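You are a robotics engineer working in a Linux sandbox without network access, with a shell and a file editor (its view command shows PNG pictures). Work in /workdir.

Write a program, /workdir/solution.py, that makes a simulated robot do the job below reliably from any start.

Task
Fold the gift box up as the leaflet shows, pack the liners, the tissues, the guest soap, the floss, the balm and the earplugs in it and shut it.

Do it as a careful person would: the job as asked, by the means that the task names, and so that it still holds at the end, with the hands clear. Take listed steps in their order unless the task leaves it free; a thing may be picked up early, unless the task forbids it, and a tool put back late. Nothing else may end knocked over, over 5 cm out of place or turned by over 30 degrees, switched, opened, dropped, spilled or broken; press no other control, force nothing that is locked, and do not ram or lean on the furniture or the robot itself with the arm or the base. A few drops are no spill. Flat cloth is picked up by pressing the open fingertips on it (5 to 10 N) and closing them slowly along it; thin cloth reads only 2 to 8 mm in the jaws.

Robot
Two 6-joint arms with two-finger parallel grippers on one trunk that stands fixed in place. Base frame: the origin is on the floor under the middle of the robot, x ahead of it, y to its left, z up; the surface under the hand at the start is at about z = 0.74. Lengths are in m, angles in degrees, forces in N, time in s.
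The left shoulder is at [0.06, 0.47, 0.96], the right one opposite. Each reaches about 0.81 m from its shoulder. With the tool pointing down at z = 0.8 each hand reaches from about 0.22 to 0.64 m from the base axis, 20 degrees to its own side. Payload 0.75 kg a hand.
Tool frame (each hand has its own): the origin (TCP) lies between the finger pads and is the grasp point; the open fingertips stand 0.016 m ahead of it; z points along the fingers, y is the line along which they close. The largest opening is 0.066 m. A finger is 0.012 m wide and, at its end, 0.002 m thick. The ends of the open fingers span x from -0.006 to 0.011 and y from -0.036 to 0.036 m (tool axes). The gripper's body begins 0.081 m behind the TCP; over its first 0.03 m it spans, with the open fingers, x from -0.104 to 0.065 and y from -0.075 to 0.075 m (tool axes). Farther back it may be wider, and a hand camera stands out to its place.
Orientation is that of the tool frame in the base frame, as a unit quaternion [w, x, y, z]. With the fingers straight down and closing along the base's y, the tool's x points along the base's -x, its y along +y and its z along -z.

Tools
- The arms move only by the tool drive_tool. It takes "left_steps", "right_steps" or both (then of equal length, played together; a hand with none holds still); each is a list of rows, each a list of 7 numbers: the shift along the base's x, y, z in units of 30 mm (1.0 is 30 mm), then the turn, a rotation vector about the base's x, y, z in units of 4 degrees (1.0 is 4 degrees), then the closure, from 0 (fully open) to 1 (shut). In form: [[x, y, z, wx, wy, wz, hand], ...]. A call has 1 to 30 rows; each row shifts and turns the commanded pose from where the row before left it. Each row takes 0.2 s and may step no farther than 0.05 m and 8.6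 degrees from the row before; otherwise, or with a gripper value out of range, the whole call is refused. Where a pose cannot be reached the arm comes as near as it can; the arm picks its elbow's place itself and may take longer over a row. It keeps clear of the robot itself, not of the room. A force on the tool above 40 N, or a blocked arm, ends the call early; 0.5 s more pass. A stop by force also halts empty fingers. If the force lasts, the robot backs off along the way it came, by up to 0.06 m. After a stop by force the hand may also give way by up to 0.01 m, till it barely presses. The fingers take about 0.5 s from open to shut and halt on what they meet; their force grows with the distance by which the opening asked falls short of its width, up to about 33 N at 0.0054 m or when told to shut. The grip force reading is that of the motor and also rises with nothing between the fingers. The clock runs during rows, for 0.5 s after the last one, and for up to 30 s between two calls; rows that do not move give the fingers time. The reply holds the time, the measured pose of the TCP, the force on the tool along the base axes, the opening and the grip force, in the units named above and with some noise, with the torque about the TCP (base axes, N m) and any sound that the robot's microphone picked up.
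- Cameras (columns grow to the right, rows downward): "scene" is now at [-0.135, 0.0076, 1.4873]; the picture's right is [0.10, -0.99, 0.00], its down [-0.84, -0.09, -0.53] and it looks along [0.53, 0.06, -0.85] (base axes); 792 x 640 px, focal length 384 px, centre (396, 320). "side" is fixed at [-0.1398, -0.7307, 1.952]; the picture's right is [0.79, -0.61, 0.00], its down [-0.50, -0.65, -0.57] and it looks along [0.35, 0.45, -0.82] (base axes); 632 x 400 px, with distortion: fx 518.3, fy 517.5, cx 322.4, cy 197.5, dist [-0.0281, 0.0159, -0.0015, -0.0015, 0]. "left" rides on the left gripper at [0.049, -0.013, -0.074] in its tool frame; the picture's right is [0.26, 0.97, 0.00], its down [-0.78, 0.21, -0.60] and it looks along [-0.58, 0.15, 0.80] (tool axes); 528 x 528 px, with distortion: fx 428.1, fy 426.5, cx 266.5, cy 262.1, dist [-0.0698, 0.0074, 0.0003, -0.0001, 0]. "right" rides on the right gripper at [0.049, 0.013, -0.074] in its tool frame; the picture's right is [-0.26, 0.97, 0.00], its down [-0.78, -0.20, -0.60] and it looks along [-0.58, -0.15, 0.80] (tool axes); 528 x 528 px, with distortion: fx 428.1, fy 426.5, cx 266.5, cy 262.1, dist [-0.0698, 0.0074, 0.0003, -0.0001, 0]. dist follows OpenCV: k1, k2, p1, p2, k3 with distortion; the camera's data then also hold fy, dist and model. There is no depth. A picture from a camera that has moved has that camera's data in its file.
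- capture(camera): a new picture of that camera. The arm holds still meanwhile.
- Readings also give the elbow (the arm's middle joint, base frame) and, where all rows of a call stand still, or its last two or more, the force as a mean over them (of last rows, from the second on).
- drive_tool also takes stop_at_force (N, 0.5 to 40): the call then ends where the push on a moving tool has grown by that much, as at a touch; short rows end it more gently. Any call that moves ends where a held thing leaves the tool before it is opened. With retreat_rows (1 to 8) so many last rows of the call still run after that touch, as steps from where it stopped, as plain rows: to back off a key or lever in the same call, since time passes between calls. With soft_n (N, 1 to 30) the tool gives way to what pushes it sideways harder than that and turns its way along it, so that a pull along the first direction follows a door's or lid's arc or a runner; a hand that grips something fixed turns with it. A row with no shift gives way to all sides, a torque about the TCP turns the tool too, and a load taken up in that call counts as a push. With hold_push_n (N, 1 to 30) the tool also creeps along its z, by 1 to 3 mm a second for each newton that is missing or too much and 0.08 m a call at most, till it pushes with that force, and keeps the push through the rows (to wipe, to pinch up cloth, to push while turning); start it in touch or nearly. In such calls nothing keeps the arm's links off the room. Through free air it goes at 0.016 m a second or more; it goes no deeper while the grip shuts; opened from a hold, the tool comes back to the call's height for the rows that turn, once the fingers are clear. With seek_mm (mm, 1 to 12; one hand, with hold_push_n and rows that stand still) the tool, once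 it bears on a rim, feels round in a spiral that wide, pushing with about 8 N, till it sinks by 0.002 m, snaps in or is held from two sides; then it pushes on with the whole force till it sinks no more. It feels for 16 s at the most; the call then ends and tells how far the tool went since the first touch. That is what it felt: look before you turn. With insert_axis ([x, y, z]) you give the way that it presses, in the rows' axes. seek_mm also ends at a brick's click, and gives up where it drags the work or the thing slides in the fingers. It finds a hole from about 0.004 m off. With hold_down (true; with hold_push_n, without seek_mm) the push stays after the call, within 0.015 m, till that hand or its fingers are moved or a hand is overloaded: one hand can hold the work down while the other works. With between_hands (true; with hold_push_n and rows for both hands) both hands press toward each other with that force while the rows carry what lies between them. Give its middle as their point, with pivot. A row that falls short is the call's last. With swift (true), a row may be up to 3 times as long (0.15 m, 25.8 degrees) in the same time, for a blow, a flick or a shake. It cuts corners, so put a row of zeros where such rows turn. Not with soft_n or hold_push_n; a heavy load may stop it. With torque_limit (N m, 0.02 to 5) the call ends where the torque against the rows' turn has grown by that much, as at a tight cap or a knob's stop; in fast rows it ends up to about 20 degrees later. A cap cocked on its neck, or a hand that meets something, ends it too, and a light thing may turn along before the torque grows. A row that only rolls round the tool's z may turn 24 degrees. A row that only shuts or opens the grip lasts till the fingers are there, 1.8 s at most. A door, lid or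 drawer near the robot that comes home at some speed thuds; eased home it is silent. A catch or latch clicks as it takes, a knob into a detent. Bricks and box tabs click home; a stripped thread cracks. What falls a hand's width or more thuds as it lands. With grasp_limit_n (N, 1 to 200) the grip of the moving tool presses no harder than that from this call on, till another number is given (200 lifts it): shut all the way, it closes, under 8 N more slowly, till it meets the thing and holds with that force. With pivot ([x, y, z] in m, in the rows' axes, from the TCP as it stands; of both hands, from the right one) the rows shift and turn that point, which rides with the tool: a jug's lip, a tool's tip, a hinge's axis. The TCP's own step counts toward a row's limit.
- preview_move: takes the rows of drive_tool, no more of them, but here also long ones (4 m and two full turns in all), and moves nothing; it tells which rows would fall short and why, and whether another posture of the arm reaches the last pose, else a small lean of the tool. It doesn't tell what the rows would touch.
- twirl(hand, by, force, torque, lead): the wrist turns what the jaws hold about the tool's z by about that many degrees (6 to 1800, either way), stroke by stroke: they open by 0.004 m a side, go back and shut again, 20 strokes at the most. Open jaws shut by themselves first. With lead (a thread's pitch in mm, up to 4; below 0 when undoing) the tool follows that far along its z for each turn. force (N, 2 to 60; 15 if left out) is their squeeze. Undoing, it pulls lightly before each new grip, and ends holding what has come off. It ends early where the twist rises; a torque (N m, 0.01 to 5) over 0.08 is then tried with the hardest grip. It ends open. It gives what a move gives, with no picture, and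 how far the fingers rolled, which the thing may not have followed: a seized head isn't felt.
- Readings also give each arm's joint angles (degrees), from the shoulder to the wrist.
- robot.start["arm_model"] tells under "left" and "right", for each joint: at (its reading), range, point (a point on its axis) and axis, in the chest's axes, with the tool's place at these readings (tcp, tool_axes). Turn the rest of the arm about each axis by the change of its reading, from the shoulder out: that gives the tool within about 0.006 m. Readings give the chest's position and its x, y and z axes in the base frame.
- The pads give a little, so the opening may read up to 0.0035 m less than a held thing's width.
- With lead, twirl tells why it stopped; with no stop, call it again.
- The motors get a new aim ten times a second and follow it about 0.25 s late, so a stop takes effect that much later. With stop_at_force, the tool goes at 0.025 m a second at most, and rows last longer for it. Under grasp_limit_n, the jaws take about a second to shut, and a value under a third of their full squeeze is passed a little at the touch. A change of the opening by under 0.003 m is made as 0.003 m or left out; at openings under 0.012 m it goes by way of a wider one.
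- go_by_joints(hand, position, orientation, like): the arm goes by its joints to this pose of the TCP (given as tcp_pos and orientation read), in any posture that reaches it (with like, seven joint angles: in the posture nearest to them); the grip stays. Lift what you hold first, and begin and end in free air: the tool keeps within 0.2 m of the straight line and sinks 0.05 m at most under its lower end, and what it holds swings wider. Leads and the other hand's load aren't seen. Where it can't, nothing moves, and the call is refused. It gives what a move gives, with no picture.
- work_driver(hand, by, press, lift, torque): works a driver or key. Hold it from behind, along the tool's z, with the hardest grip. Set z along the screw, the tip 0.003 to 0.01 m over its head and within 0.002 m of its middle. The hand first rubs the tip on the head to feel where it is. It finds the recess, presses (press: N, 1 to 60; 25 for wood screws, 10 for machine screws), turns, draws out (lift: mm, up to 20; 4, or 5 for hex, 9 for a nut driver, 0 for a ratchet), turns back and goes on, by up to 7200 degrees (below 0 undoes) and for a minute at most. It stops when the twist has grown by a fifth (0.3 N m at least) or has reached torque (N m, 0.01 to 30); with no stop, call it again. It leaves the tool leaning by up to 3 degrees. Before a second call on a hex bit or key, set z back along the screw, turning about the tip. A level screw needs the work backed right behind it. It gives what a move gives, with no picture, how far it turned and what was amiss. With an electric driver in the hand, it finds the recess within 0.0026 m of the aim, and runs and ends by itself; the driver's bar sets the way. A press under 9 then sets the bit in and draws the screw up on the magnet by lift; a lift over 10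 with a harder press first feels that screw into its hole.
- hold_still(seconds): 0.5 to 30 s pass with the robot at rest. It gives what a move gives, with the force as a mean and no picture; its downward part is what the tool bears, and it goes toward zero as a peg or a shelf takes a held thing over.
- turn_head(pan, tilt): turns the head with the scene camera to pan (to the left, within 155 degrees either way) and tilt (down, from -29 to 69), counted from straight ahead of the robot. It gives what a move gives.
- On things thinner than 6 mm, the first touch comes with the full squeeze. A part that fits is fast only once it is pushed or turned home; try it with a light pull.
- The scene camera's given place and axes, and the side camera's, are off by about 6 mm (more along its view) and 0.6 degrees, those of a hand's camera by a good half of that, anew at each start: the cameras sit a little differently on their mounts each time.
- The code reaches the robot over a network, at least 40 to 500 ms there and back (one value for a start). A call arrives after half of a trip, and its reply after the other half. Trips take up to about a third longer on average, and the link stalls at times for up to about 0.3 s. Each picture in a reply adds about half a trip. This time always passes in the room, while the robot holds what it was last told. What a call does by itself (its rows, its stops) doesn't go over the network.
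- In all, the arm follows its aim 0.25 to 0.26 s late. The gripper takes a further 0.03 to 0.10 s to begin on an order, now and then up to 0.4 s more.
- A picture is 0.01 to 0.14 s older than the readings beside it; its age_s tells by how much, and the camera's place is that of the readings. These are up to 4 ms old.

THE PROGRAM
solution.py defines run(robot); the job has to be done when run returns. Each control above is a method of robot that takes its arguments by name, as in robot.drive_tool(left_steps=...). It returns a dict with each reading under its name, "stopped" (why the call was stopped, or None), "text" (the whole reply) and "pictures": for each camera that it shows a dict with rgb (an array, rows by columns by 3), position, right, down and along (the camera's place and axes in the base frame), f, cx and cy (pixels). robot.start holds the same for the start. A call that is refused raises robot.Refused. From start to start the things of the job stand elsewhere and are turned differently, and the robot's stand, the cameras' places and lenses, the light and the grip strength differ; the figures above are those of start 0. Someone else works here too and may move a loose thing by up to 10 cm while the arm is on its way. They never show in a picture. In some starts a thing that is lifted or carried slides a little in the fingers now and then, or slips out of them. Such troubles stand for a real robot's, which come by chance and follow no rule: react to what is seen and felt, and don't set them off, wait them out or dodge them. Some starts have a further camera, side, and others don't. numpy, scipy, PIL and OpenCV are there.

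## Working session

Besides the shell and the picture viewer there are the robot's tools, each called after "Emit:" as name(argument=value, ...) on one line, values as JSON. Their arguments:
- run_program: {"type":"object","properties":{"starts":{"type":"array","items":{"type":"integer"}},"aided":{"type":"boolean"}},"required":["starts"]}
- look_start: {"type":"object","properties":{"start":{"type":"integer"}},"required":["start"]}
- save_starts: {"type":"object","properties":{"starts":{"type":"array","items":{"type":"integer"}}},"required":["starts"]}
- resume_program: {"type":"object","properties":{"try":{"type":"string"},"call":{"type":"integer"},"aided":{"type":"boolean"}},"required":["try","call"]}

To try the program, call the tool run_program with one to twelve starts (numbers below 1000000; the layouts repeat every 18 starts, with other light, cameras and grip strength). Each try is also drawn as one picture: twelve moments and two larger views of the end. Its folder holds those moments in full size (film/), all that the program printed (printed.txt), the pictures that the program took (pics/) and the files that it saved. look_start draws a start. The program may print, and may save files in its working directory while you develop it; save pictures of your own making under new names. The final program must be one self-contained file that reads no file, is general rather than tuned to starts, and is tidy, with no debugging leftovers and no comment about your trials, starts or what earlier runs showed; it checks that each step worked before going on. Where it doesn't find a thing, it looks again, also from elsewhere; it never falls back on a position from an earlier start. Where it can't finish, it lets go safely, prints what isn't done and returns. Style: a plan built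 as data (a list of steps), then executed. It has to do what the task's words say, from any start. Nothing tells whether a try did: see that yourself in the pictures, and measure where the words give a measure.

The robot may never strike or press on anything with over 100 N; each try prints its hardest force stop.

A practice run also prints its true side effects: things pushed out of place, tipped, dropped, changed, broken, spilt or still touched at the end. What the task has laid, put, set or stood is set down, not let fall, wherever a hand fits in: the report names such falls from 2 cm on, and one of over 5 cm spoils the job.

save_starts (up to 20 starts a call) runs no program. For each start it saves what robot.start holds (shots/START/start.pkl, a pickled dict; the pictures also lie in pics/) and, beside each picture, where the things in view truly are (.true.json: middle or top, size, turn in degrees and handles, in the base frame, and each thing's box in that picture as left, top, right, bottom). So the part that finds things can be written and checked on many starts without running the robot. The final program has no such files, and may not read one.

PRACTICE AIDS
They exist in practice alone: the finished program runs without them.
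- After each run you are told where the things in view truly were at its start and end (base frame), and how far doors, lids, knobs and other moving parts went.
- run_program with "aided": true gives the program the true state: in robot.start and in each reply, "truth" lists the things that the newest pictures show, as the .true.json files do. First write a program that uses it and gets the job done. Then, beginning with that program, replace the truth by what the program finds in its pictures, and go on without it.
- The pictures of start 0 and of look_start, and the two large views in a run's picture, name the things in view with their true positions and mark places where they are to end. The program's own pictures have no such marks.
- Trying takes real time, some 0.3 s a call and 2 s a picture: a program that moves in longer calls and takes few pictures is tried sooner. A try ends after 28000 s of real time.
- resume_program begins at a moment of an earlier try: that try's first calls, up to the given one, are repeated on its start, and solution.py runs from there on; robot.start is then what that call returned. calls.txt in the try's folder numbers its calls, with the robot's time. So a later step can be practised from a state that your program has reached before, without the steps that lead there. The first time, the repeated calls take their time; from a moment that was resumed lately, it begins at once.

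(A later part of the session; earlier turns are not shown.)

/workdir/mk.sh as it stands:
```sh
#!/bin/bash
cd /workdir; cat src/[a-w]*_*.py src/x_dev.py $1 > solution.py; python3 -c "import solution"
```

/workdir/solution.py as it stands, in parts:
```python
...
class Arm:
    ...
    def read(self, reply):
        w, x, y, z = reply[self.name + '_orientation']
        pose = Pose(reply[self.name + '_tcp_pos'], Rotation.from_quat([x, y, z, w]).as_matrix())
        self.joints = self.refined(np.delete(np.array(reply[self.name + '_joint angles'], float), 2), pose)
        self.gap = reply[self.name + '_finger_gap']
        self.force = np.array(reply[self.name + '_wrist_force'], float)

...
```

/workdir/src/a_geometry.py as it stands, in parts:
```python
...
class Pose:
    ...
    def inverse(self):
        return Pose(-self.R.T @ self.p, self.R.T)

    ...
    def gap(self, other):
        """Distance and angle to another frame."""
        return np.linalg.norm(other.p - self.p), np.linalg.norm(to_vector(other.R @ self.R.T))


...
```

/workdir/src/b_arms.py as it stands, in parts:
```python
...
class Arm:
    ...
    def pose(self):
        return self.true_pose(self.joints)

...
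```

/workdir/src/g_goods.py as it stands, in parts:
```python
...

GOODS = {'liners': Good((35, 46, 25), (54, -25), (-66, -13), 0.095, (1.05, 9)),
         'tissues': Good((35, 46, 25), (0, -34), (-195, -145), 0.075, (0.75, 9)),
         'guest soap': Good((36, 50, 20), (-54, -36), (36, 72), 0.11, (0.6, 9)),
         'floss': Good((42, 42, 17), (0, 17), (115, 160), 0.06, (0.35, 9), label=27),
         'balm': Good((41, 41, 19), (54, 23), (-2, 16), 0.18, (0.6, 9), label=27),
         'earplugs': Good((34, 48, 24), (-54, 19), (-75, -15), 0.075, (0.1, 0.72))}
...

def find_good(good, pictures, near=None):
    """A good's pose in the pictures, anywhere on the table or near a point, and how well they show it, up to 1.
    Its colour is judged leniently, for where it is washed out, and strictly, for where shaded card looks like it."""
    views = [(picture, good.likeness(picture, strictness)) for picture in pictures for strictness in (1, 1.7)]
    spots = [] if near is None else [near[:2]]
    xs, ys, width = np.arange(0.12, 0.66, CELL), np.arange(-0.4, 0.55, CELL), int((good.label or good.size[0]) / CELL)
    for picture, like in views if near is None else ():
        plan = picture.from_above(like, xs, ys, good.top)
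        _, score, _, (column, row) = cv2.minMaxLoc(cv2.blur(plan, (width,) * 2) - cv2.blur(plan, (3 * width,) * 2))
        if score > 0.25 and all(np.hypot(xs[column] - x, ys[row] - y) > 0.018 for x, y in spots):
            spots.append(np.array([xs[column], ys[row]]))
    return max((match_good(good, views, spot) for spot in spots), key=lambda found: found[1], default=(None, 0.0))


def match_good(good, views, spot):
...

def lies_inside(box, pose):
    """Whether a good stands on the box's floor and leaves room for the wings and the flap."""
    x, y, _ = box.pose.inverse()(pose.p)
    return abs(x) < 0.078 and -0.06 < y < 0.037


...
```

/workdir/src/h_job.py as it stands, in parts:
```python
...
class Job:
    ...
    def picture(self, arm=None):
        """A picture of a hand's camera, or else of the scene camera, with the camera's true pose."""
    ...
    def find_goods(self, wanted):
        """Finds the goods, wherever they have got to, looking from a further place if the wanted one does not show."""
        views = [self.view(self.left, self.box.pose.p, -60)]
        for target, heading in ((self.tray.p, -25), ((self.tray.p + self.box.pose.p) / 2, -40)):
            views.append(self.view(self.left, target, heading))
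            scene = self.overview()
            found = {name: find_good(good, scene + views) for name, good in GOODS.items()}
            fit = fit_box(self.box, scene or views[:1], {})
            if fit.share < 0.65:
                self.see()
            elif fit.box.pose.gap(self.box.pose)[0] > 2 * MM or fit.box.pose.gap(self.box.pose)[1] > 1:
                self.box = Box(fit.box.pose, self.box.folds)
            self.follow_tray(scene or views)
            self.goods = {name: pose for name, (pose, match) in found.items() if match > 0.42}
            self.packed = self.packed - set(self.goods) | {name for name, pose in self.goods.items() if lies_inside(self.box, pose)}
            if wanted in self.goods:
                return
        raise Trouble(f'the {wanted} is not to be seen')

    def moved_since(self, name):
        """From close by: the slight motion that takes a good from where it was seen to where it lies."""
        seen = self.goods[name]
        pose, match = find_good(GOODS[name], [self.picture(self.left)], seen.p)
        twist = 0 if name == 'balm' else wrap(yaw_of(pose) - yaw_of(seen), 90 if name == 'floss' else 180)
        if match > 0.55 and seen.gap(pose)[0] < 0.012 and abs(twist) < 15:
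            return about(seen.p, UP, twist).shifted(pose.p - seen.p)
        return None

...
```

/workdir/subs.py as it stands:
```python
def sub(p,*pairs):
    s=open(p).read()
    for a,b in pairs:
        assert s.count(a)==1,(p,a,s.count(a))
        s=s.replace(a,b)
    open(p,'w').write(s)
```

```bash
cd /workdir; cat src/i_plan.py; cat src/x_dev.py; cat probe.py
```

```text
# ----------------------------------------------------------------- the plan

Step = namedtuple('Step', 'words action arguments done needs', defaults=[()])


def folded(name, low, high=115):
    return lambda job: low <= job.box.folds[name] <= high


def is_doubled(job):
    return job.box.folds['front'] > 83 and job.box.folds['rim'] + job.box.folds['inner'] > 160


def is_shut(job):
    return job.lid_pressed and job.box.slope > 176.5 and all(folded(name, 68)(job) for name in ('back', 'wing+', 'wing-'))


def make_plan():
    ends = ((1, 'far'), (-1, 'near'))
    plan = [Step('find the box and the tray', Job.survey, (), lambda job: job.box is not None)]
    for (s, end), action in zip(ends, (Job.pry_side, Job.raise_side)):
        lift = Step(f'lift the {end} side off the table', action, (), folded('side' + SIGN[s], 6))
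        plan += [lift, Step(f'fold the {end} side up', Job.fold_side, (s,), folded('side' + SIGN[s], 78), [lift])]
    plan += [Step(f'fold the {end} {wall} ear in', Job.fold_ear, (wall, s), folded(f'{wall} ear' + SIGN[s], 80, 125))
             for s, end in ends[::-1] for wall in ('back', 'front')]
    curl = Step('fold the wall top over', Job.curl_top, (), folded('rim', 35, 125))
    double = Step('stand the front wall up and turn the inner wall down', Job.double_front, (), is_doubled, [curl])
    plan += [Step('bend the front wall up', Job.raise_front, (), folded('front', 17)), curl, double,
             Step('press the inner wall down till its tabs click', Job.press_tabs, (), lambda job: job.locked, [double]),
             Step('bend the back wall up', Job.raise_back, (), lambda job: job.box.slope > 22)]
    plan += [Step(f'fold the {end} wing in', Job.fold_wing, (s,), folded('wing' + SIGN[s], 86.5)) for s, end in ends]
    plan += [Step('fold the flap in', Job.fold_flap, (), folded('flap', 62))]
    packing = [Step(f'pack the {name}', Job.pack, (name,), lambda job, name=name: name in job.packed) for name in GOODS]
    lower = Step('lower the lid, wings and flap inside', Job.shut, (), lambda job: job.box.slope > 160, packing)
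    return plan + packing + [lower, Step('press the lid shut', Job.press_lid, (), is_shut, [lower])]


def carry_out(job, step):
    """Works at a step till it is seen to be done, first making good what it needs. Tells whether it is done."""
    for attempt in range(TRIES + 1):
        if step.done(job):
            return True
        if not all(carry_out(job, need) for need in step.needs):
            return False
        job.attempt = attempt
        try:
            step.action(job, *step.arguments)
        except (Trouble, job.robot.Refused) as trouble:
            print(f'{step.words}: {trouble}')
            if not job.recover():
                return False
    return step.done(job)


def run(robot):
    job, plan = Job(robot), make_plan()
    for number, step in enumerate(plan):
        if not carry_out(job, step):
            print('Not done: ' + '; '.join(left.words for left in plan[number:]))
            return
    print('The box is folded, packed and shut.')

# ---- development harness
import pickle, os, time, sys
np.set_printoptions(precision=1, suppress=True, linewidth=200)
_log = None
def log(*a):
    global _log
    _log = _log or open('log.txt', 'w')
    _log.write(' '.join(map(str, a)) + '\n'); _log.flush()

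class Counting:
    def __init__(self, robot, n=0):
        self.robot, self.n, self.start, self.Refused, self.truth = robot, n, robot.start, robot.Refused, None
    def __getattr__(self, name):
        def call(**k):
            r = getattr(self.robot, name)(**k); self.n += 1
            if 'truth' in r: self.truth = r['truth']
            odd = [l for l in r.get('text', '').splitlines() if not re.match(r'(clock|left|right|chest|head pan|stops so far)', l)]
            big = ['%s%s' % (k[0], np.round(r[k + '_wrist_force']).astype(int)) for k in ('left', 'right') if np.linalg.norm(r.get(k + '_wrist_force', 0)) > 33]
            if big and name == 'drive_tool': log('   F#%d' % self.n, *big)
            if odd and name != 'capture': log('   #%d %s:' % (self.n, name), ' | '.join(odd)[:300])
            return r
        return call

def unplain(o):
    if isinstance(o, tuple) and len(o) and isinstance(o[0], str) and o[0] == 'Pose': return Pose(o[1], o[2])
    if isinstance(o, tuple) and len(o) and isinstance(o[0], str) and o[0] == 'Box': return Box(unplain(o[1]), o[2])
    if isinstance(o, tuple) and len(o) and isinstance(o[0], str) and o[0] == 'Aim': return Aim(unplain(o[1]), o[2], o[3])
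    if isinstance(o, dict): return {k: unplain(v) for k, v in o.items()}
    return o

SHORT = {'front wall': 'front', 'wall top': 'rim', 'inner wall': 'inner', 'back wall': 'back', 'lid': 'lid', 'lid flap': 'flap'}
for _w, _s in (('left', '+'), ('right', '-')):
    SHORT.update({_w + ' side': 'side' + _s, _w + ' front ear': 'front ear' + _s, _w + ' back ear': 'back ear' + _s, _w + ' lid wing': 'wing' + _s})

def tip(arm, finger=0):
    return arm.pose([FINGERTIP[0], finger * arm.gap / 2, FINGERTIP[2]])

def box_from_truth(T, box):
    folds = {SHORT[n[9:]]: t['now'] for n, t in T.items() if 'now' in t}
    new = box.changed(folds); b = T.get('gift box')
    if b:
        pts = [(SHORT[n[9:]], np.array(t['centre'])) for n, t in T.items() if 'now' in t]
        fr = Box(Pose(), new.folds).frames()
        def mid(n): o = PANELS[n][3]; return fr[n]((o.min(0) + o.max(0)) / 2)
        pts = [(mid(n), c) for n, c in pts if n in ('front', 'back', 'lid', 'flap', 'side+', 'side-', 'rim')] + [(np.zeros(3), np.array(b['centre']))] * 2
        y0 = wrap(b['yaw'] + 180)
        x = least_squares(lambda v: np.r_[np.concatenate([(on_table(*v)(m) - c)[:2] / MM for m, c in pts]), v[2] - y0], [*b['centre'][:2], y0], loss='soft_l1').x
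        new.pose = on_table(*x)
    return new, folds

def good_from_truth(t):
    return Pose((*t['centre'][:2], t['foot_top_z'][0]), rot_z(t['yaw'] - (0 if t['name'] == 'floss' else 90)))

def clearance(a, b):
    A, B = hand_points(a), hand_points(b)
    C = np.vstack([A, B]); C2 = C[(C[:, 1] > -.25) & (C[:, 1] < .05)]
    return round(cKDTree(A).query(B, distance_upper_bound=.1)[0].clip(0, .1).min() / MM), round(deck_clearance(C) / MM), round((.54 + .577 * (C2[:, 2] - TABLE) - C2[:, 0]).min(initial=.1) / MM)

def plain(o):
    if isinstance(o, Pose): return ('Pose', o.p, o.R)
    if isinstance(o, Aim): return ('Aim', plain(o.pose), o.gap, o.push)
    if isinstance(o, Box): return ('Box', plain(o.pose), o.folds)
    if isinstance(o, dict): return {k: plain(v) for k, v in o.items()}
    return o

def show_folds(f): return ' '.join('%s %.0f' % (k.replace('front ear', 'fe').replace('back ear', 'be'), v) for k, v in f.items() if abs(v) > 0.5)

class Watching:
    """Logs clearances, stops and records pictures."""
    check = True
    def move(self, ways, **o):
        if self.check:
            n = max(len(w) for w in ways.values()); cs = []; prev = None
            for i in range(n):
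                g = lambda arm: aim_of(ways[arm][min(i, len(ways[arm]) - 1)]) if arm in ways else arm.aim
                now = (g(self.left), g(self.right)); prev = prev or (self.left.aim, self.right.aim)
                k = int(max(a.pose.gap(b.pose)[0] for a, b in zip(prev, now)) / .05) + 1
                cs.append(np.min([clearance(*[a.toward(b, (m + 1) / k) for a, b in zip(prev, now)]) for m in range(k)], 0)); prev = now
            cs = np.array(cs)
            if cs[:, 0].min() < 22 or cs.min() < 8: log('   CLOSE hands/deck', cs.min(0), 'at', cs.argmin(0), 'of', n, 'in', self.where())
            for arm, w in ways.items():
                bad = [i for i, a in enumerate(w) if not arm.reaches(aim_of(a).pose)]
                if bad: log('   UNREACHABLE', arm.name, bad, 'of', len(w), 'in', self.where())
        self.body.move(ways, **o)
    def where(self):
        import traceback
        return '/'.join(f.name for f in traceback.extract_stack()[-6:-2] if f.name not in ('run', 'carry_out', '<module>', 'dev_run'))

class DevJob(Watching, Job):
    check = False
    offset = Pose()
    def __init__(self, robot):
        Job.__init__(self, Counting(robot)); self.T = {}; self.shots = []
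    def picture(self, arm=None):
        p = Job.picture(self, arm); self.T.update({t['name']: t for t in self.robot.truth or []}); self.shots.append(p); return p
    def record(self, kind, pictures, **more):
        pics = [dict(png=cv2.imencode('.png', p.rgb.astype(np.uint8))[1].tobytes(), pose=plain(p.pose), arm=p.arm and p.arm.name, focal=p.focal, grey=p.grey, centre=p.centre, dist=p.dist) for p in pictures]
        goods = {n: (self.offset @ good_from_truth(self.T[n])) for n in GOODS if n in self.T}
        pickle.dump(dict(kind=kind, pics=pics, goods=plain(goods), T=dict(self.T), tray=plain(self.tray), hands={a.name: plain(Aim(a.pose, a.gap)) for a in (self.left, self.right)}, **plain(more)), open('see_%03d.pkl' % self.robot.n, 'wb'))
    def survey(self):
        Job.survey(self)
        if self.T:
            true, _ = box_from_truth(self.T, self.box); self.offset = self.box.pose @ true.pose.inverse()
            log('surveyed', self.box.pose.p[:2] / MM, round(yaw_of(self.box.pose), 1), 'off', (self.box.pose.p - true.pose.p)[:2] / MM, round(yaw_of(self.offset), 1), 'tray', self.tray.p[:2] / MM, round(yaw_of(self.tray)), '\n  ', self.left.errors, '\n  ', self.right.errors, 'scene', self.scene_shows, to_vector(self.scene_error.R), self.scene_error.p / MM)
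        self.record('survey', self.shots[-1:], true=self.box)
    def truth_now(self):
        true, folds = box_from_truth(self.T, self.box); true.pose = self.offset @ true.pose
        return true, folds
    def see(self, expected=None):
        self.T = {}; self.shots = []; Job.see(self, expected)
    def make_out(self, pictures, expected):
        prior = self.box; t = time.process_time(); fit = Job.make_out(self, pictures, expected); t = time.process_time() - t
        b = fit.box; true, fresh = box_from_truth(self.T, b); true.pose = self.offset @ true.pose if 'gift box' in self.T else b.pose
        for p in pictures: p.pose = p.believed
        self.record('box', pictures, prior=prior, expected=expected, true=true, fresh=list(fresh), fit=b, locked=self.locked)
        short = lambda n: n.replace('front ear', 'fe').replace('back ear', 'be')
        miss = (b.pose.p - true.pose.p)[:2] / MM
        log('  see #%d t%.0f q%.2f%s' % (self.robot.n, self.body.reply['clock'], fit.share, ' %.0fs' % t * (t > 2.5)), '%.0f,%.0f,%.0f' % (*b.pose.p[:2] / MM, yaw_of(b.pose)), ('OFF%s' % miss) * int(np.abs(miss).max() > 2.5),
            *['%s %.0f%s' % (short(n), v, '(%.0f!)' % fresh[n] if n in fresh and abs(fresh[n] - v) > 3.5 else '') for n, v in b.folds.items()
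              if (n in expected and len(expected) < 8) or abs(v - prior.folds[n]) > 4 or abs(fresh.get(n, v) - v) > 5])
        return fit
    def find_goods(self, wanted):
        self.shots = []
        try: Job.find_goods(self, wanted)
        finally:
            self.record('goods', self.shots[-3:], true=self.box, found=self.goods)
            bad = ['%s%s' % (n, np.round((p.p - (self.offset @ good_from_truth(self.T[n])).p)[:2] / MM)) for n, p in self.goods.items() if n in self.T and p.gap(self.offset @ good_from_truth(self.T[n]))[0] > .005]
            log('  goods #%d t%.0f in %d' % (self.robot.n, self.body.reply['clock'], len(self.packed)), *['MISSING ' + n for n in GOODS if n not in self.goods], *bad,
                *([np.round(self.box.pose.inverse()(self.goods[wanted].p)[:2] / MM)] if wanted in self.packed and wanted in self.goods else []))
    def moved_since(self, name):
        motion = Job.moved_since(self, name); self.record('hover', self.shots[-1:], name=name, true=self.box)
        if not motion: log('  NOT AT HOVER', name)
        return motion
    def note(self, tag, cams=(None,), only=(), arms='lr'):
        L, R = self.left, self.right; self.T = {}
        for c in cams: self.picture(c)
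        b, f = self.truth_now()
        I = lambda v: np.round(v).astype(int)
        log('    ', tag, '#%d' % self.robot.n, *['%s e%s F%s g%.0f/%.0f' % (a.name[0], I((a.pose.p - a.aim.pose.p) / MM), I(a.force), a.gap / MM, a.aim.gap / MM) for a in (L, R) if a.name[0] in arms], '|', I((b.pose.p - self.box.pose.p)[:2] / MM), round(yaw_of(b.pose) - yaw_of(self.box.pose)), show_folds({n: v for n, v in f.items() if not only or n in only}), '\n')
        return b
    def save(self, name):
        S = dict(n=self.robot.n, clicks=self.body.clicks, arms={k: dict(a.__dict__) for k, a in self.body.arms.items()}, job={k: getattr(self, k) for k in ('box', 'tray', 'scene_error', 'goods', 'offset', 'greys', 'packed', 'scene_shows')})
        pickle.dump(plain(S), open('%s.state' % name, 'wb'))

def resume(robot, path, kind=DevJob):
    S = unplain(pickle.load(open('/workdir/runs/' + path + '.state', 'rb')))
    j = kind(robot); j.scene_shows = True; j.robot.n = S['n']; j.body.clicks = S.get('clicks', 2 * S['job'].pop('locked', 0)); j.__dict__.update(S['job'])
    for k, a in j.body.arms.items(): a.__dict__.update(S['arms'][k])
    return j

def dev_run(job, first=0, last=99):
    global print
    print = log
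    for i, step in list(enumerate(make_plan()))[first:last]:
        log('== %d %s (#%d)' % (i, step.words, job.robot.n)); job.save('s%02d' % i)
        if not carry_out(job, step._replace(action=getattr(type(job), step.action.__name__))): log(' GAVE UP'); job.save('end'); return
    job.save('s%02d' % (i + 1)); log('END #%d' % job.robot.n)

def revive(robot, run, state, see):
    """State from a step's start, brought up to date with the robot as it stands."""
    j = resume(robot, run + '/' + state); j.body.take(robot.start); j.robot.n = see
    j.box = unplain(pickle.load(open('/workdir/runs/%s/see_%03d.pkl' % (run, see), 'rb'))['fit'])
    for a in j.body.arms.values(): a.sure = False; a.told = a.forward(a.joints); j.body.start_afresh(a); a.aim.gap = OPENING
    j.lift(j.left, j.right)
    return j
class Probe(DevJob):
    fine = False; cuts = (0, 7, 10, 14, 17, 20, 25, 30, 99)
    def check_grip(self, name):
        if abs(self.left.gap - GOODS[name].size[0]) > .003: log('  grip %.1f' % (self.left.gap / MM))
        DevJob.check_grip(self, name)
    def brief(self, tag, only, arm, extra=''):
        self.T = {}; self.picture(); b, f = self.truth_now(); I = lambda v: np.round(v).astype(int)
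        log('    ~%s #%d e%s F%s g%.0f' % (tag, self.robot.n, I((arm.pose.p - arm.aim.pose.p) / MM), I(arm.force), arm.gap / MM), I((b.pose.p - self.box.pose.p)[:2] / MM), round(yaw_of(b.pose) - yaw_of(self.box.pose)),
            show_folds({n: f[n] for n in only if n in f}), extra)
    def move(self, ways, **o):
        where = self.where(); n = max(map(len, ways.values())); LOCK = ('front', 'rim', 'inner', 'front ear+', 'front ear-')
        if self.fine and where.endswith('double_front') and n > 20:
            cuts = self.cuts
            for a, b in zip(cuts, cuts[1:]):
                DevJob.move(self, {arm: way[a:b] or way[-1:] for arm, way in ways.items()}, **o); self.brief('k%d' % b, LOCK, self.left)
            return
        DevJob.move(self, ways, **o)
        if where.endswith('double_front') and n > 20 or where.endswith('double_front/work/against') or where.endswith('press_tabs/press'): self.brief('lock', LOCK, self.left)
        if where.endswith('squeeze_walls') and 'grasp_limit_n' in o: log('    g%.1f' % (self.left.gap / MM))
        if where.endswith('shut') and self.right in ways: self.brief('', ('back', 'lid', 'flap'), self.right)
```

```bash
cd /workdir; cat > /tmp/e.py <<'E'
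from subs import sub
sub('src/g_goods.py',
("(54, -25), (-66, -13)", "(54, -25), (-66, -10)"),
("def find_good(good, pictures, near=None):", "def find_good(good, pictures, box, near=None):"),
("    return max((match_good(good, views, spot) for spot in spots), key=lambda found: found[1], default=(None, 0.0))",
 "    found = [match_good(good, views, spot) for spot in spots]\n    return max(((pose, match) for pose, match in found if not lies_on_wall(box, pose)), key=lambda each: each[1], default=(None, 0.0))"),
("def lies_inside(box, pose):", '''def lies_on_wall(box, pose):
    """Whether a place is that of the front wall or a side, whose shaded card may look like a wrapping."""
    x, y, _ = box.pose.inverse()(pose.p)
    return abs(x) < 0.116 and -0.07 < y < 0.091 and (abs(x) > 0.086 or y > 0.057)


def lies_inside(box, pose):'''))
sub('src/h_job.py',
("find_good(good, scene + views)", "find_good(good, scene + views, self.box)"),
("find_good(GOODS[name], [self.picture(self.left)], seen.p)\n", "find_good(GOODS[name], [self.picture(self.left)], self.box, seen.p)\n        if match < 0.55:\n            return None\n"),
("        if match > 0.55 and seen.gap(pose)[0] < 0.012", "        if seen.gap(pose)[0] < 0.012"))
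E
python3 /tmp/e.py; grep -n "find_good(" *.py | head -20; grep -n "HALF_WIDTH\|HALF_DEPTH" src/c_box.py | head -5; time python3 off.py 4 17 | tail -30
```

```text
solution.py:1369:def find_good(good, pictures, near=None):
solution.py:1579:            found = {name: find_good(good, scene + views) for name, good in GOODS.items()}
solution.py:1595:        pose, match = find_good(GOODS[name], [self.picture(self.left)], seen.p)
t43.py:10:        pose,q=find_good(g,[p]); G=good_from_truth(T[n])
t44.py:11:    for n,g in GOODS.items(): ims.append(show(p,g,find_good(g,[p])[0]))
t45.py:12:        G=D['goods'][n]; pose,q=find_good(g,D['pics'],G.p if D['kind']=='hover' else None)
t60.py:13:            p,m=find_good(g,D['pics'],T.p)
t60.py:14:        else: p,m=find_good(g,D['pics'][:2 if D['kind']=='goods' else 1])
t66.py:12:            pose,m=find_good(g,pics); ok=m>.42
t66.py:15:        n=r['name']; t=unplain(r['goods'])[n]; pose,m=find_good(GOODS[n],[pic(r['pics'][0],gains[1])],t.p); hov[n].append(m)
t67.py:8:        pose,m=find_good(GOODS[n],pics); pose=pose or old; d=pose.gap(old)[0]/MM; print(f[-25:],'%.2f %.0f'%(m,d),end='; ')
7:HALF_WIDTH, HALF_DEPTH, HEIGHT = 101.5 * MM, 76.5 * MM, 51 * MM
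######## layout 4
== 17 pack the liners ok 253 rows 0.7s
== 18 pack the tissues ok 74 rows 0.5s
== 19 pack the guest soap ok 117 rows 0.5s
== 20 pack the floss ok 69 rows 0.6s
== 21 pack the balm ok 101 rows 1.4s
== 22 pack the earplugs ok 67 rows 0.5s
== 23 lower the lid, wings and flap inside ok 202 rows 0.4s
== 24 press the lid shut ok 22 rows 0.0s
rows 4056 calls 262 time 1047.0
real	0m12.085s
user	0m11.730s
sys	0m0.189s
```

```bash
cd /workdir; cp -r src /tmp/src_bak7; cat probe.py > exp.py; echo 'def run(robot): dev_run(Probe(robot))' >> exp.py; ./mk.sh exp.py; python3 -c "import ast;ast.parse(open('solution.py').read())"
```

```text
(no output)
```

Emit:
run_program(starts=[22,109,135,119], aided=true)

```text
start 22: the program ran to its end; ended at 1226 s after 441 calls; force stops 1, the hardest at 50 N; side effects: none; picture: runs/121_start22/film.png
truly, at the start (base frame, m): gift box middle [0.311, -0.092, 0.741], turned -163.0 degrees; liners middle [0.414, 0.305, 0.757], turned -100.0 degrees; gift box inside top [0.312, -0.094, 0.743], turned -163.0 degrees; tissues middle [0.324, 0.24, 0.757], turned -96.0 degrees; guest soap middle [0.337, 0.318, 0.754], turned -104.0 degrees; floss middle [0.388, 0.151, 0.752], turned 165.0 degrees; balm middle [0.401, 0.228, 0.753], turned -180.0 degrees; earplugs middle [0.311, 0.164, 0.756], turned -98.0 degrees; gift box front wall middle [0.282, 0.005, 0.741], turned to -0.0 degrees (shut 90.0, open 0.0); gift box wall top middle [0.274, 0.033, 0.741], turned to -0.0 degrees (shut 90.0, open 0.0); gift box inner wall middle [0.266, 0.059, 0.741], turned to -0.0 degrees (shut 90.0, open 0.0); gift box left front ear middle [0.403, 0.043, 0.741], turned to -0.0 degrees (shut 90.0, open 0.0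); gift box right front ear middle [0.161, -0.031, 0.741], turned to -0.0 degrees (shut 90.0, open 0.0); gift box left side middle [0.433, -0.055, 0.741], turned to 0.0 degrees (shut 90.0, open 0.0); gift box right side middle [0.19, -0.129, 0.741], turned to 0.0 degrees (shut 90.0, open 0.0); gift box back wall middle [0.341, -0.189, 0.741], turned to -0.0 degrees (shut 90.0, open 0.0)
truly, at the end (base frame, m): gift box middle [0.319, -0.088, 0.741], turned 179.0 degrees; liners middle [0.372, -0.113, 0.756], turned 97.0 degrees; gift box inside top [0.319, -0.09, 0.743], turned 179.0 degrees; tissues middle [0.317, -0.121, 0.756], turned -95.0 degrees; guest soap middle [0.263, -0.12, 0.753], turned -91.0 degrees; floss middle [0.318, -0.061, 0.751], turned 90.0 degrees; balm middle [0.374, -0.057, 0.752], turned 121.0 degrees; earplugs middle [0.264, -0.066, 0.755], turned 88.0 degrees; gift box left back ear middle [0.392, -0.163, 0.766], turned to 89.5 degrees (shut 90.0, open 0.0); gift box wall top middle [0.32, -0.015, 0.792], turned to 82.9 degrees (shut 90.0, open 0.0); gift box back wall middle [0.318, -0.166, 0.767], turned to 87.6 degrees (shut 90.0, open 0.0); gift box right front ear middle [0.248, -0.014, 0.767], turned to 89.6 degrees (shut 90.0, open 0.0); gift box front wall middle [0.32, -0.012, 0.767], turned to 89.5 degrees (shut 90.0, open 0.0); gift box lid middle [0.319, -0.095, 0.788], turned to 94.8 degrees (shut 90.0, open 0.0); gift box inner wall middle [0.32, -0.019, 0.768], turned to 96.2 degrees (shut 90.0, open 0.0); gift box lid flap middle [0.32, -0.023, 0.765], turned to 84.9 degrees (shut 90.0, open 0.0)
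truly, parts that move: gift box front wall turns from 90 (shut) to 0 (open) degrees: -0 at the start, -0.2 to 90.4 on the way, 89.5 at the end; gift box wall top turns from 90 (shut) to 0 (open) degrees: -0 at the start, -0.3 to 110.7 on the way, 82.9 at the end; gift box inner wall turns from 90 (shut) to 0 (open) degrees: -0 at the start, -0 to 110.1 on the way, 96.2 at the end; gift box left front ear turns from 90 (shut) to 0 (open) degrees: -0 at the start, -61.6 to 102.3 on the way, 89.6 at the end; gift box right front ear turns from 90 (shut) to 0 (open) degrees: -0 at the start, -23 to 107 on the way, 89.6 at the end; gift box left side turns from 90 (shut) to 0 (open) degrees: 0 at the start, 0 to 157.6 on the way, 90.1 at the end; gift box right side turns from 90 (shut) to 0 (open) degrees: 0 at the start, -0.1 to 146 on the way, 89.6 at the end; gift box back wall turns from 90 (shut) to 0 (open) degrees: -0 at the start, -1.6 to 90.5 on the way, 87.6 at the end

start 109: the program ran to its end; ended at 1197 s after 444 calls; force stops 0; side effects: none; picture: runs/121_start109/film.png
truly, at the start (base frame, m): gift box middle [0.377, -0.15, 0.741], turned -161.0 degrees; liners middle [0.297, 0.172, 0.757], turned 45.0 degrees; gift box inside top [0.377, -0.152, 0.743], turned -161.0 degrees; tissues middle [0.407, 0.173, 0.757], turned 49.0 degrees; guest soap middle [0.352, 0.117, 0.754], turned 41.0 degrees; floss middle [0.406, 0.283, 0.752], turned -50.0 degrees; balm middle [0.351, 0.227, 0.753], turned -35.0 degrees; earplugs middle [0.461, 0.228, 0.756], turned 47.0 degrees; gift box front wall middle [0.343, -0.054, 0.741], turned to -0.0 degrees (shut 90.0, open 0.0); gift box wall top middle [0.333, -0.027, 0.741],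 turned to -0.0 degrees (shut 90.0, open 0.0); gift box inner wall middle [0.324, -0.001, 0.741], turned to -0.0 degrees (shut 90.0, open 0.0); gift box left front ear middle [0.462, -0.011, 0.741], turned to -0.0 degrees (shut 90.0, open 0.0); gift box right front ear middle [0.223, -0.095, 0.741], turned to -0.0 degrees (shut 90.0, open 0.0); goods tray middle [0.379, 0.2, 0.746], turned -45.0 degrees; gift box left side middle [0.496, -0.108, 0.741], turned to 0.0 degrees (shut 90.0, open 0.0); gift box right side middle [0.257, -0.192, 0.741], turned to 0.0 degrees (shut 90.0, open 0.0)
truly, at the end (base frame, m): gift box middle [0.32, -0.11, 0.741], turned 180.0 degrees; liners middle [0.37, -0.128, 0.756], turned 90.0 degrees; gift box inside top [0.32, -0.112, 0.743], turned 180.0 degrees; tissues middle [0.307, -0.145, 0.756], turned -91.0 degrees; guest soap middle [0.352, 0.117, 0.754], turned 42.0 degrees; floss middle [0.406, 0.283, 0.752], turned -49.0 degrees; balm middle [0.351, 0.227, 0.753], turned -34.0 degrees; earplugs middle [0.461, 0.228, 0.756], turned 48.0 degrees; gift box lid flap middle [0.318, -0.361, 0.838], turned to 75.1 degrees (shut 90.0, open 0.0); gift box wall top middle [0.321, -0.037, 0.792], turned to 81.7 degrees (shut 90.0, open 0.0); gift box left lid wing middle [0.416, -0.294, 0.809], turned to 90.0 degrees (shut 90.0, open 0.0); gift box right front ear middle [0.248, -0.036, 0.766], turned to 89.6 degrees (shut 90.0, open 0.0); gift box front wall middle [0.321, -0.033, 0.767], turned to 89.5 degrees (shut 90.0, open 0.0); gift box inner wall middle [0.32, -0.04, 0.768], turned to 97.4 degrees (shut 90.0, open 0.0); gift box lid middle [0.319, -0.298, 0.79], turned to -1.4 degrees (shut 90.0, open 0.0); gift box left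 front ear middle [0.393, -0.037, 0.766], turned to 89.6 degrees (shut 90.0, open 0.0)
truly, parts that move: gift box front wall turns from 90 (shut) to 0 (open) degrees: -0 at the start, -0.3 to 90.4 on the way, 89.5 at the end; gift box wall top turns from 90 (shut) to 0 (open) degrees: -0 at the start, -0.3 to 111.7 on the way, 81.7 at the end; gift box inner wall turns from 90 (shut) to 0 (open) degrees: -0 at the start, -0 to 109.4 on the way, 97.4 at the end; gift box left front ear turns from 90 (shut) to 0 (open) degrees: -0 at the start, -64.7 to 101.9 on the way, 89.6 at the end; gift box right front ear turns from 90 (shut) to 0 (open) degrees: -0 at the start, -40.2 to 106.5 on the way, 89.6 at the end; gift box left side turns from 90 (shut) to 0 (open) degrees: 0 at the start, 0 to 158.6 on the way, 90.2 at the end; gift box right side turns from 90 (shut) to 0 (open) degrees: 0 at the start, 0 to 151.1 on the way, 90.1 at the end; gift box right lid wing turns from 90 (shut) to 0 (open) degrees: 0 at the start, -0.4 to 94.6 on the way, 88.5 at the end

start 135: the program ran to its end; ended at 1010 s after 344 calls; force stops 0; side effects: none; picture: runs/121_start135/film.png
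truly, at the start (base frame, m): gift box middle [0.34, -0.287, 0.741], turned -166.0 degrees; liners middle [0.429, 0.173, 0.757], turned -105.0 degrees; gift box inside top [0.34, -0.289, 0.743], turned -166.0 degrees; tissues middle [0.333, 0.118, 0.757], turned -101.0 degrees; guest soap middle [0.353, 0.193, 0.754], turned -109.0 degrees; floss middle [0.389, 0.023, 0.752], turned 160.0 degrees; balm middle [0.409, 0.098, 0.753], turned 175.0 degrees; earplugs middle [0.313, 0.043, 0.756], turned -103.0 degrees; gift box left front ear middle [0.437, -0.157, 0.741], turned to -0.0 degrees (shut 90.0, open 0.0); gift box front wall middle [0.315, -0.189, 0.741], turned to -0.0 degrees (shut 90.0, open 0.0); gift box wall top middle [0.308, -0.161, 0.741], turned to -0.0 degrees (shut 90.0, open 0.0); gift box inner wall middle [0.301, -0.134, 0.741], turned to -0.0 degrees (shut 90.0, open 0.0); goods tray middle [0.371, 0.108, 0.746], turned 165.0 degrees; gift box left side middle [0.462, -0.256, 0.741], turned to 0.0 degrees (shut 90.0, open 0.0); gift box right front ear middle [0.192, -0.219, 0.741], turned to -0.0 degrees (shut 90.0, open 0.0); gift box left back ear middle [0.487, -0.354, 0.741], turned to 0.0 degrees (shut 90.0, open 0.0)
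truly, at the end (base frame, m): gift box middle [0.391, -0.136, 0.742], turned 174.0 degrees; liners middle [0.427, 0.176, 0.757], turned -106.0 degrees; gift box inside top [0.391, -0.137, 0.743], turned 174.0 degrees; tissues middle [0.331, 0.122, 0.757], turned -102.0 degrees; guest soap middle [0.352, 0.197, 0.754], turned -110.0 degrees; floss middle [0.385, 0.026, 0.752], turned 159.0 degrees; balm middle [0.406, 0.101, 0.753], turned 174.0 degrees; earplugs middle [0.31, 0.047, 0.756], turned -104.0 degrees; gift box lid flap middle [0.364, -0.404, 0.833], turned to -1.2 degrees (shut 90.0, open 0.0); gift box wall top middle [0.398, -0.063, 0.791], turned to 95.1 degrees (shut 90.0, open 0.0); gift box right front ear middle [0.326, -0.055, 0.767], turned to 89.6 degrees (shut 90.0, open 0.0); gift box left lid wing middle [0.472, -0.326, 0.811], turned to 83.9 degrees (shut 90.0, open 0.0); gift box front wall middle [0.399, -0.059, 0.767], turned to 89.4 degrees (shut 90.0, open 0.0); gift box inner wall middle [0.398, -0.066, 0.766], turned to 84.0 degrees (shut 90.0, open 0.0); goods tray middle [0.369, 0.111, 0.746], turned 164.0 degrees; gift box right side middle [0.29, -0.126, 0.767], turned to 89.8 degrees (shut 90.0, open 0.0)
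truly, parts that move: gift box left front ear turns from 90 (shut) to 0 (open) degrees: -0 at the start, -60.2 to 103.3 on the way, 89.6 at the end; gift box front wall turns from 90 (shut) to 0 (open) degrees: -0 at the start, -0.3 to 90.6 on the way, 89.4 at the end; gift box wall top turns from 90 (shut) to 0 (open) degrees: -0 at the start, -0.3 to 115.4 on the way, 95.1 at the end; gift box inner wall turns from 90 (shut) to 0 (open) degrees: -0 at the start, -0 to 109.5 on the way, 84 at the end; gift box left side turns from 90 (shut) to 0 (open) degrees: 0 at the start, 0 to 157.2 on the way, 89.8 at the end; gift box right front ear turns from 90 (shut) to 0 (open) degrees: -0 at the start, -31 to 105.7 on the way, 89.6 at the end; gift box left back ear turns from 90 (shut) to 0 (open) degrees: 0 at the start, -60.5 to 109.3 on the way, 86.9 at the end; gift box back wall turns from 90 (shut) to 0 (open) degrees: -0 at the start, -2.7 to 83.1 on the way, 23.8 at the end

start 119: the program ran to its end; ended at 1318 s after 477 calls; force stops 1, the hardest at 40 N; side effects: none; picture: runs/121_start119/film.png
truly, at the start (base frame, m): gift box middle [0.344, -0.209, 0.741], turned -152.0 degrees; liners middle [0.395, 0.086, 0.757], turned 95.0 degrees; gift box inside top [0.345, -0.211, 0.743], turned -152.0 degrees; tissues middle [0.466, 0.171, 0.757], turned 99.0 degrees; guest soap middle [0.473, 0.093, 0.754], turned 91.0 degrees; floss middle [0.381, 0.241, 0.752], turned 0.0 degrees; balm middle [0.388, 0.164, 0.753], turned 15.0 degrees; earplugs middle [0.459, 0.248, 0.756], turned 97.0 degrees; gift box front wall middle [0.296, -0.119, 0.741], turned to -0.0 degrees (shut 90.0, open 0.0); gift box wall top middle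 [0.283, -0.094, 0.741], turned to -0.0 degrees (shut 90.0, open 0.0); gift box inner wall middle [0.269, -0.07, 0.741], turned to -0.0 degrees (shut 90.0, open 0.0); gift box left front ear middle [0.407, -0.059, 0.741], turned to -0.0 degrees (shut 90.0, open 0.0); gift box left side middle [0.456, -0.15, 0.741], turned to 0.0 degrees (shut 90.0, open 0.0); gift box right front ear middle [0.184, -0.178, 0.741], turned to -0.0 degrees (shut 90.0, open 0.0); goods tray middle [0.427, 0.167, 0.746], turned 5.0 degrees; gift box right side middle [0.232, -0.269, 0.741], turned to 0.0 degrees (shut 90.0, open 0.0)
truly, at the end (base frame, m): gift box middle [0.333, -0.145, 0.741], turned 175.0 degrees; liners middle [0.385, -0.161, 0.756], turned -96.0 degrees; gift box inside top [0.333, -0.147, 0.743], turned 175.0 degrees; tissues middle [0.328, -0.172, 0.756], turned 78.0 degrees; guest soap middle [0.273, -0.165, 0.753], turned -93.0 degrees; floss middle [0.328, -0.119, 0.751], turned 86.0 degrees; balm middle [0.394, -0.108, 0.752], turned -33.0 degrees; earplugs middle [0.459, 0.248, 0.756], turned 97.0 degrees; gift box lid flap middle [0.311, -0.391, 0.847], turned to 72.2 degrees (shut 90.0, open 0.0); gift box left lid wing middle [0.414, -0.334, 0.812], turned to 89.6 degrees (shut 90.0, open 0.0); gift box lid middle [0.317, -0.331, 0.794], turned to 4.3 degrees (shut 90.0, open 0.0); gift box wall top middle [0.34, -0.072, 0.791], turned to 94.0 degrees (shut 90.0, open 0.0); gift box right front ear middle [0.268, -0.066, 0.767], turned to 89.6 degrees (shut 90.0, open 0.0); gift box front wall middle [0.34, -0.069, 0.767], turned to 89.4 degrees (shut 90.0, open 0.0); gift box right lid wing middle [0.221, -0.316, 0.812], turned to 89.5 degrees (shut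 90.0, open 0.0); gift box inner wall middle [0.339, -0.076, 0.766], turned to 85.2 degrees (shut 90.0, open 0.0)
truly, parts that move: gift box front wall turns from 90 (shut) to 0 (open) degrees: -0 at the start, -0.3 to 90.5 on the way, 89.4 at the end; gift box wall top turns from 90 (shut) to 0 (open) degrees: -0 at the start, -0.3 to 114.2 on the way, 94 at the end; gift box inner wall turns from 90 (shut) to 0 (open) degrees: -0 at the start, -0 to 109.2 on the way, 85.2 at the end; gift box left front ear turns from 90 (shut) to 0 (open) degrees: -0 at the start, -53.2 to 102.5 on the way, 89.6 at the end; gift box left side turns from 90 (shut) to 0 (open) degrees: 0 at the start, 0 to 155.2 on the way, 89.7 at the end; gift box right front ear turns from 90 (shut) to 0 (open) degrees: -0 at the start, -32.9 to 104 on the way, 89.6 at the end; gift box right side turns from 90 (shut) to 0 (open) degrees: 0 at the start, -0.1 to 149.4 on the way, 89.7 at the end; gift box right lid wing turns from 90 (shut) to 0 (open) degrees: 0 at the start, 0 to 100.3 on the way, 89.5 at the end
```

```bash
cd /workdir; for s in 22 109 135 119; do echo "#### $s"; cut -c1-260 runs/121_start$s/log.txt | tail -n 42; done
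```

```text
#### 22
  see #268 t776 q0.96 392,-135,-1  back 31 lid 6(0!)
== 14 fold the far wing in (#268)
  see #283 t836 q0.95 391,-133,-1  back 30 lid 0 wing+ 92
== 15 fold the near wing in (#283)
  see #296 t884 q0.95 388,-130,-2  back 28 lid -2 wing- 89
== 16 fold the flap in (#296)
  see #308 t926 q0.96 388,-132,-1  back 24 lid -0 flap 73
== 17 pack the liners (#308)
  see #318 t955 q0.95 322,-107,-0 
  goods #323 t964 in 0
  goods #334 t995 in 1 earplugs[ 5. -6.] [ 52. -23.]
== 18 pack the tissues (#334)
  goods #344 t1018 in 2 earplugs[ 4. -7.] [ -2. -28.]
== 19 pack the guest soap (#344)
  goods #354 t1042 in 3 earplugs[ 5. -6.] [-56. -32.]
== 20 pack the floss (#354)
  goods #364 t1064 in 4 earplugs[ 4. -8.] [-1. 25.]
== 21 pack the balm (#364)
  goods #374 t1086 in 5 earplugs[ 5. -6.] [55. 30.]
== 22 pack the earplugs (#374)
  NOT AT HOVER earplugs
  goods #380 t1097 in 5 earplugs[ 5. -6.]
  NOT AT HOVER earplugs
   #383 drive_tool: stopped in row 7 (left hand): the force on the tool passed its limit at 50 N (the readings are from after the stop); the commanded pose is now the measured one
pack the earplugs: an arm was stopped: stopped in row 7 (left hand): the force on the tool passed its limit at 50 N (the readings are from after the stop); the commanded pose is now the measured one
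  see #391 t1117 q0.94 322,-107,-1  flap 79(75!)
  goods #396 t1128 in 5
  goods #409 t1162 in 6 [-55.  20.]
== 23 lower the lid, wings and flap inside (#409)
  see #412 t1168 q0.95 322,-107,-0 
    ~ #416 e[0 0 0] F[ 0 -2 -8] g66 [ 0 -2] 0 lid 4 flap 75 
    ~ #418 e[0 2 3] F[-7 -6  2] g25 [ 0 -2] 0 lid 12 flap 130 
    ~ #421 e[1 1 4] F[-5 -9  2] g25 [ 0 -3] 0 back 90 lid 31 flap 129 
    ~ #423 e[0 1 4] F[-5 -9  2] g25 [ 0 -2] 0 lid 43 flap 128 
    ~ #425 e[0 1 3] F[ -4 -12   2] g25 [ 0 -3] 0 lid 61 flap 128 
    ~ #427 e[0 1 4] F[ -5 -17   4] g25 [ 0 -4] 0 lid 79 flap 125 
    ~ #429 e[ 3 -2  3] F[ 5 14 -1] g42 [3 8] 0 lid 84 flap 100 
    ~ #431 e[ 0 -1 -1] F[ 5 10 -4] g51 [ 1 16] -1 lid 92 flap 88 
  see #436 t1216 q0.88 323,-90,-1 OFF[-0.1  2.7] back 88 lid 91 flap 69(88!) wing+ 92 wing- 92(88!)
== 24 press the lid shut (#436)
  see #441 t1226 q0.90 322,-91,-1  back 90 lid 90(95!) flap 81(85!) be+ 92
END #441
#### 109
== 14 fold the far wing in (#259)
  see #275 t793 q0.94 396,-132,-0  back 31 lid -1 wing+ 91
== 15 fold the near wing in (#275)
  see #289 t842 q0.93 394,-129,-0  back 26 lid 1 wing- 88
== 16 fold the flap in (#289)
  see #302 t885 q0.92 392,-130,-0  back 21 lid 3(-1!) flap 72
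== 17 pack the liners (#302)
  see #313 t914 q0.92 322,-109,0 
  goods #322 t928 in 0 MISSING earplugs tissues[ -7. 107.]
  NOT AT HOVER liners
  goods #332 t948 in 0 tissues[-55. -90.]
  NOT AT HOVER liners
  goods #343 t978 in 1 liners[-12.  -2.] [ 39. -21.]
== 18 pack the tissues (#343)
  goods #354 t1007 in 1 liners[-13.  -0.] tissues[ 90. 419.]
  NOT AT HOVER tissues
  goods #361 t1023 in 2 liners[-12.  -1.] tissues[-2.  6.] [-14. -30.]
  NOT AT HOVER tissues
  goods #368 t1041 in 1 liners[-13.  -2.] tissues[-10. 279.]
  NOT AT HOVER tissues
  goods #375 t1056 in 1 liners[-13.  -2.] tissues[-10. 280.]
pack the tissues: the tissues does not stay where it is seen
  see #380 t1065 q0.91 322,-110,-0 
  goods #386 t1075 in 1 liners[-13.  -2.] tissues[ 95. 424.]
  NOT AT HOVER tissues
  goods #393 t1092 in 1 liners[-13.  -2.] tissues[-10. 277.]
  NOT AT HOVER tissues
  goods #400 t1106 in 2 liners[-12.  -2.] tissues[-2.  5.] [-14. -30.]
  NOT AT HOVER tissues
  goods #407 t1118 in 1 liners[-12.  -2.] tissues[ -9. 277.]
pack the tissues: the tissues does not stay where it is seen
  see #412 t1129 q0.92 322,-110,-0 
  goods #418 t1139 in 1 liners[-12.  -2.] tissues[-11. 277.]
  NOT AT HOVER tissues
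  goods #425 t1154 in 1 liners[-13.  -1.] tissues[ 90. 425.]
  NOT AT HOVER tissues
  goods #432 t1171 in 1 liners[-13.  -1.] tissues[ 90. 419.]
  NOT AT HOVER tissues
  goods #439 t1186 in 1 liners[-12.  -0.] tissues[ -9. 278.]
pack the tissues: the tissues does not stay where it is seen
  see #444 t1196 q0.92 322,-110,-0 
 GAVE UP
#### 135
  see #116 t296 q0.96 419,-234,1  side- 89 fe- -15 be- -15
== 5 fold the near back ear in (#116)
  see #126 t322 q0.96 380,-221,0  fe+ -35
  see #137 t355 q0.97 379,-219,-0  side- 83 be- 90
== 6 fold the near front ear in (#137)
  see #149 t396 q0.99 379,-218,1  side- 81 fe- 88
== 7 fold the far back ear in (#149)
  see #159 t422 q0.99 364,-223,-0  side- 90
  see #170 t455 q0.98 363,-220,-0  side+ 84 be+ 88
== 8 fold the far front ear in (#170)
  see #182 t500 q0.99 361,-220,-0  side+ 86 fe+ 88
== 9 bend the front wall up (#182)
  see #194 t544 q0.99 360,-219,0  front 28 side+ 90
== 10 fold the wall top over (#194)
  see #201 t569 q0.98 357,-228,-1  front 21 rim 63
== 11 stand the front wall up and turn the inner wall down (#201)
  see #211 t596 q0.95 330,-156,-10 
    ~lock #216 e[ 0  0 -1] F[-6 11  5] g57 [2 1] 0 front 55 rim 89 inner 3 fe+ 87 fe- 87 
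   #217 drive_tool: stopped in row 30 (left hand): the held thing left the tool; the commanded pose is now the measured one
    ~lock #219 e[ 5 -1 19] F[-8 26 12] g28 [ 4 -1] 0 front 89 rim 98 inner 50 fe+ 90 fe- 90 
    g18.8
    g16.5
    g13.4
    g8.7
   #227 drive_tool: heard: click, click
  see #236 t655 q0.91 334,-164,-11  front 91 rim 85 inner 96 side+ 92 side- 91 fe- 97(90!)
== 12 press the inner wall down till its tabs click (#236)
== 13 bend the back wall up (#236)
  see #246 t683 q0.98 398,-153,-0  fe+ 90 fe- 90
  see #259 t728 q0.97 394,-153,-0  back 30 lid 8
== 14 fold the far wing in (#259)
   F#268 l[  8 -12  30]
  see #274 t787 q0.95 387,-144,-5  rim 81(95!) inner 98(84!) back 29 lid 2 wing+ 86
  see #284 t814 q0.96 399,-152,-1  rim 81(95!) inner 98(84!)
   #289 drive_tool: stopped in row 19 (right hand): the held thing left the tool; the commanded pose is now the measured one
  see #298 t862 q0.93 386,-132,-7  rim 81(95!) inner 98(84!) back 25 lid 1 wing+ 86
  see #308 t889 q0.96 399,-155,-1  rim 81(95!) inner 98(84!)
   #313 drive_tool: stopped in row 19 (right hand): the held thing left the tool; the commanded pose is now the measured one
  see #322 t937 q0.95 389,-137,-6  rim 81(95!) inner 98(84!) back 25 lid 1 wing+ 85
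  see #332 t964 q0.96 399,-155,-1  rim 81(95!) inner 98(84!)
  see #344 t1009 q0.95 389,-137,-6  rim 81(95!) inner 98(84!) back 25 lid 1 wing+ 86
 GAVE UP
#### 119
  see #268 t775 q0.96 401,-133,-0  back 29 lid 11
== 14 fold the far wing in (#268)
   #269 drive_tool: stopped in row 21 (left hand): the force on the tool passed its limit at 40 N (the readings are from after the stop); the commanded pose is now the measured one
fold the far wing in: an arm was stopped: stopped in row 21 (left hand): the force on the tool passed its limit at 40 N (the readings are from after the stop); the commanded pose is now the measured one
  see #278 t791 q0.96 402,-127,1  rim 81(90!) inner 98(90!)
  see #294 t853 q0.96 399,-123,1  rim 81(90!) inner 98(90!) back 25 lid 6 wing+ 92
== 15 fold the near wing in (#294)
  see #310 t912 q0.95 396,-117,0  rim 81(90!) inner 98(90!) back 25 lid 3 wing- 90
== 16 fold the flap in (#310)
  see #321 t941 q0.96 399,-131,-0  rim 81(90!) inner 98(90!)
  see #334 t984 q0.96 400,-132,-0  rim 81(90!) inner 98(90!) back 19 lid 5 flap 72
== 17 pack the liners (#334)
  see #345 t1014 q0.94 323,-109,-0  rim 81(90!) inner 98(90!)
  goods #351 t1024 in 0
  NOT AT HOVER liners
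  goods #358 t1035 in 0
  NOT AT HOVER liners
  goods #370 t1067 in 1 [ 54. -17.]
== 18 pack the tissues (#370)
  goods #381 t1091 in 2 [ -2. -30.]
== 19 pack the guest soap (#381)
  goods #393 t1122 in 3 [-57. -28.]
== 20 pack the floss (#393)
  goods #404 t1150 in 4 [-2. 22.]
== 21 pack the balm (#404)
  goods #415 t1173 in 4
  NOT AT HOVER balm
  goods #422 t1186 in 4
  NOT AT HOVER balm
  grip 0.0
pack the balm: the balm is not squarely in the fingers
  see #431 t1209 q0.91 341,-154,-2  rim 81(93!) inner 98(86!)
  see #442 t1241 q0.94 327,-112,0  rim 81(93!) inner 98(86!)
  goods #448 t1251 in 4
  goods #459 t1273 in 4
  NOT AT HOVER balm
  goods #466 t1286 in 4
  NOT AT HOVER balm
  grip 0.0
pack the balm: the balm is not squarely in the fingers
  see #477 t1317 q0.89 336,-146,-5  rim 81(94!) inner 98(85!)
 GAVE UP
```

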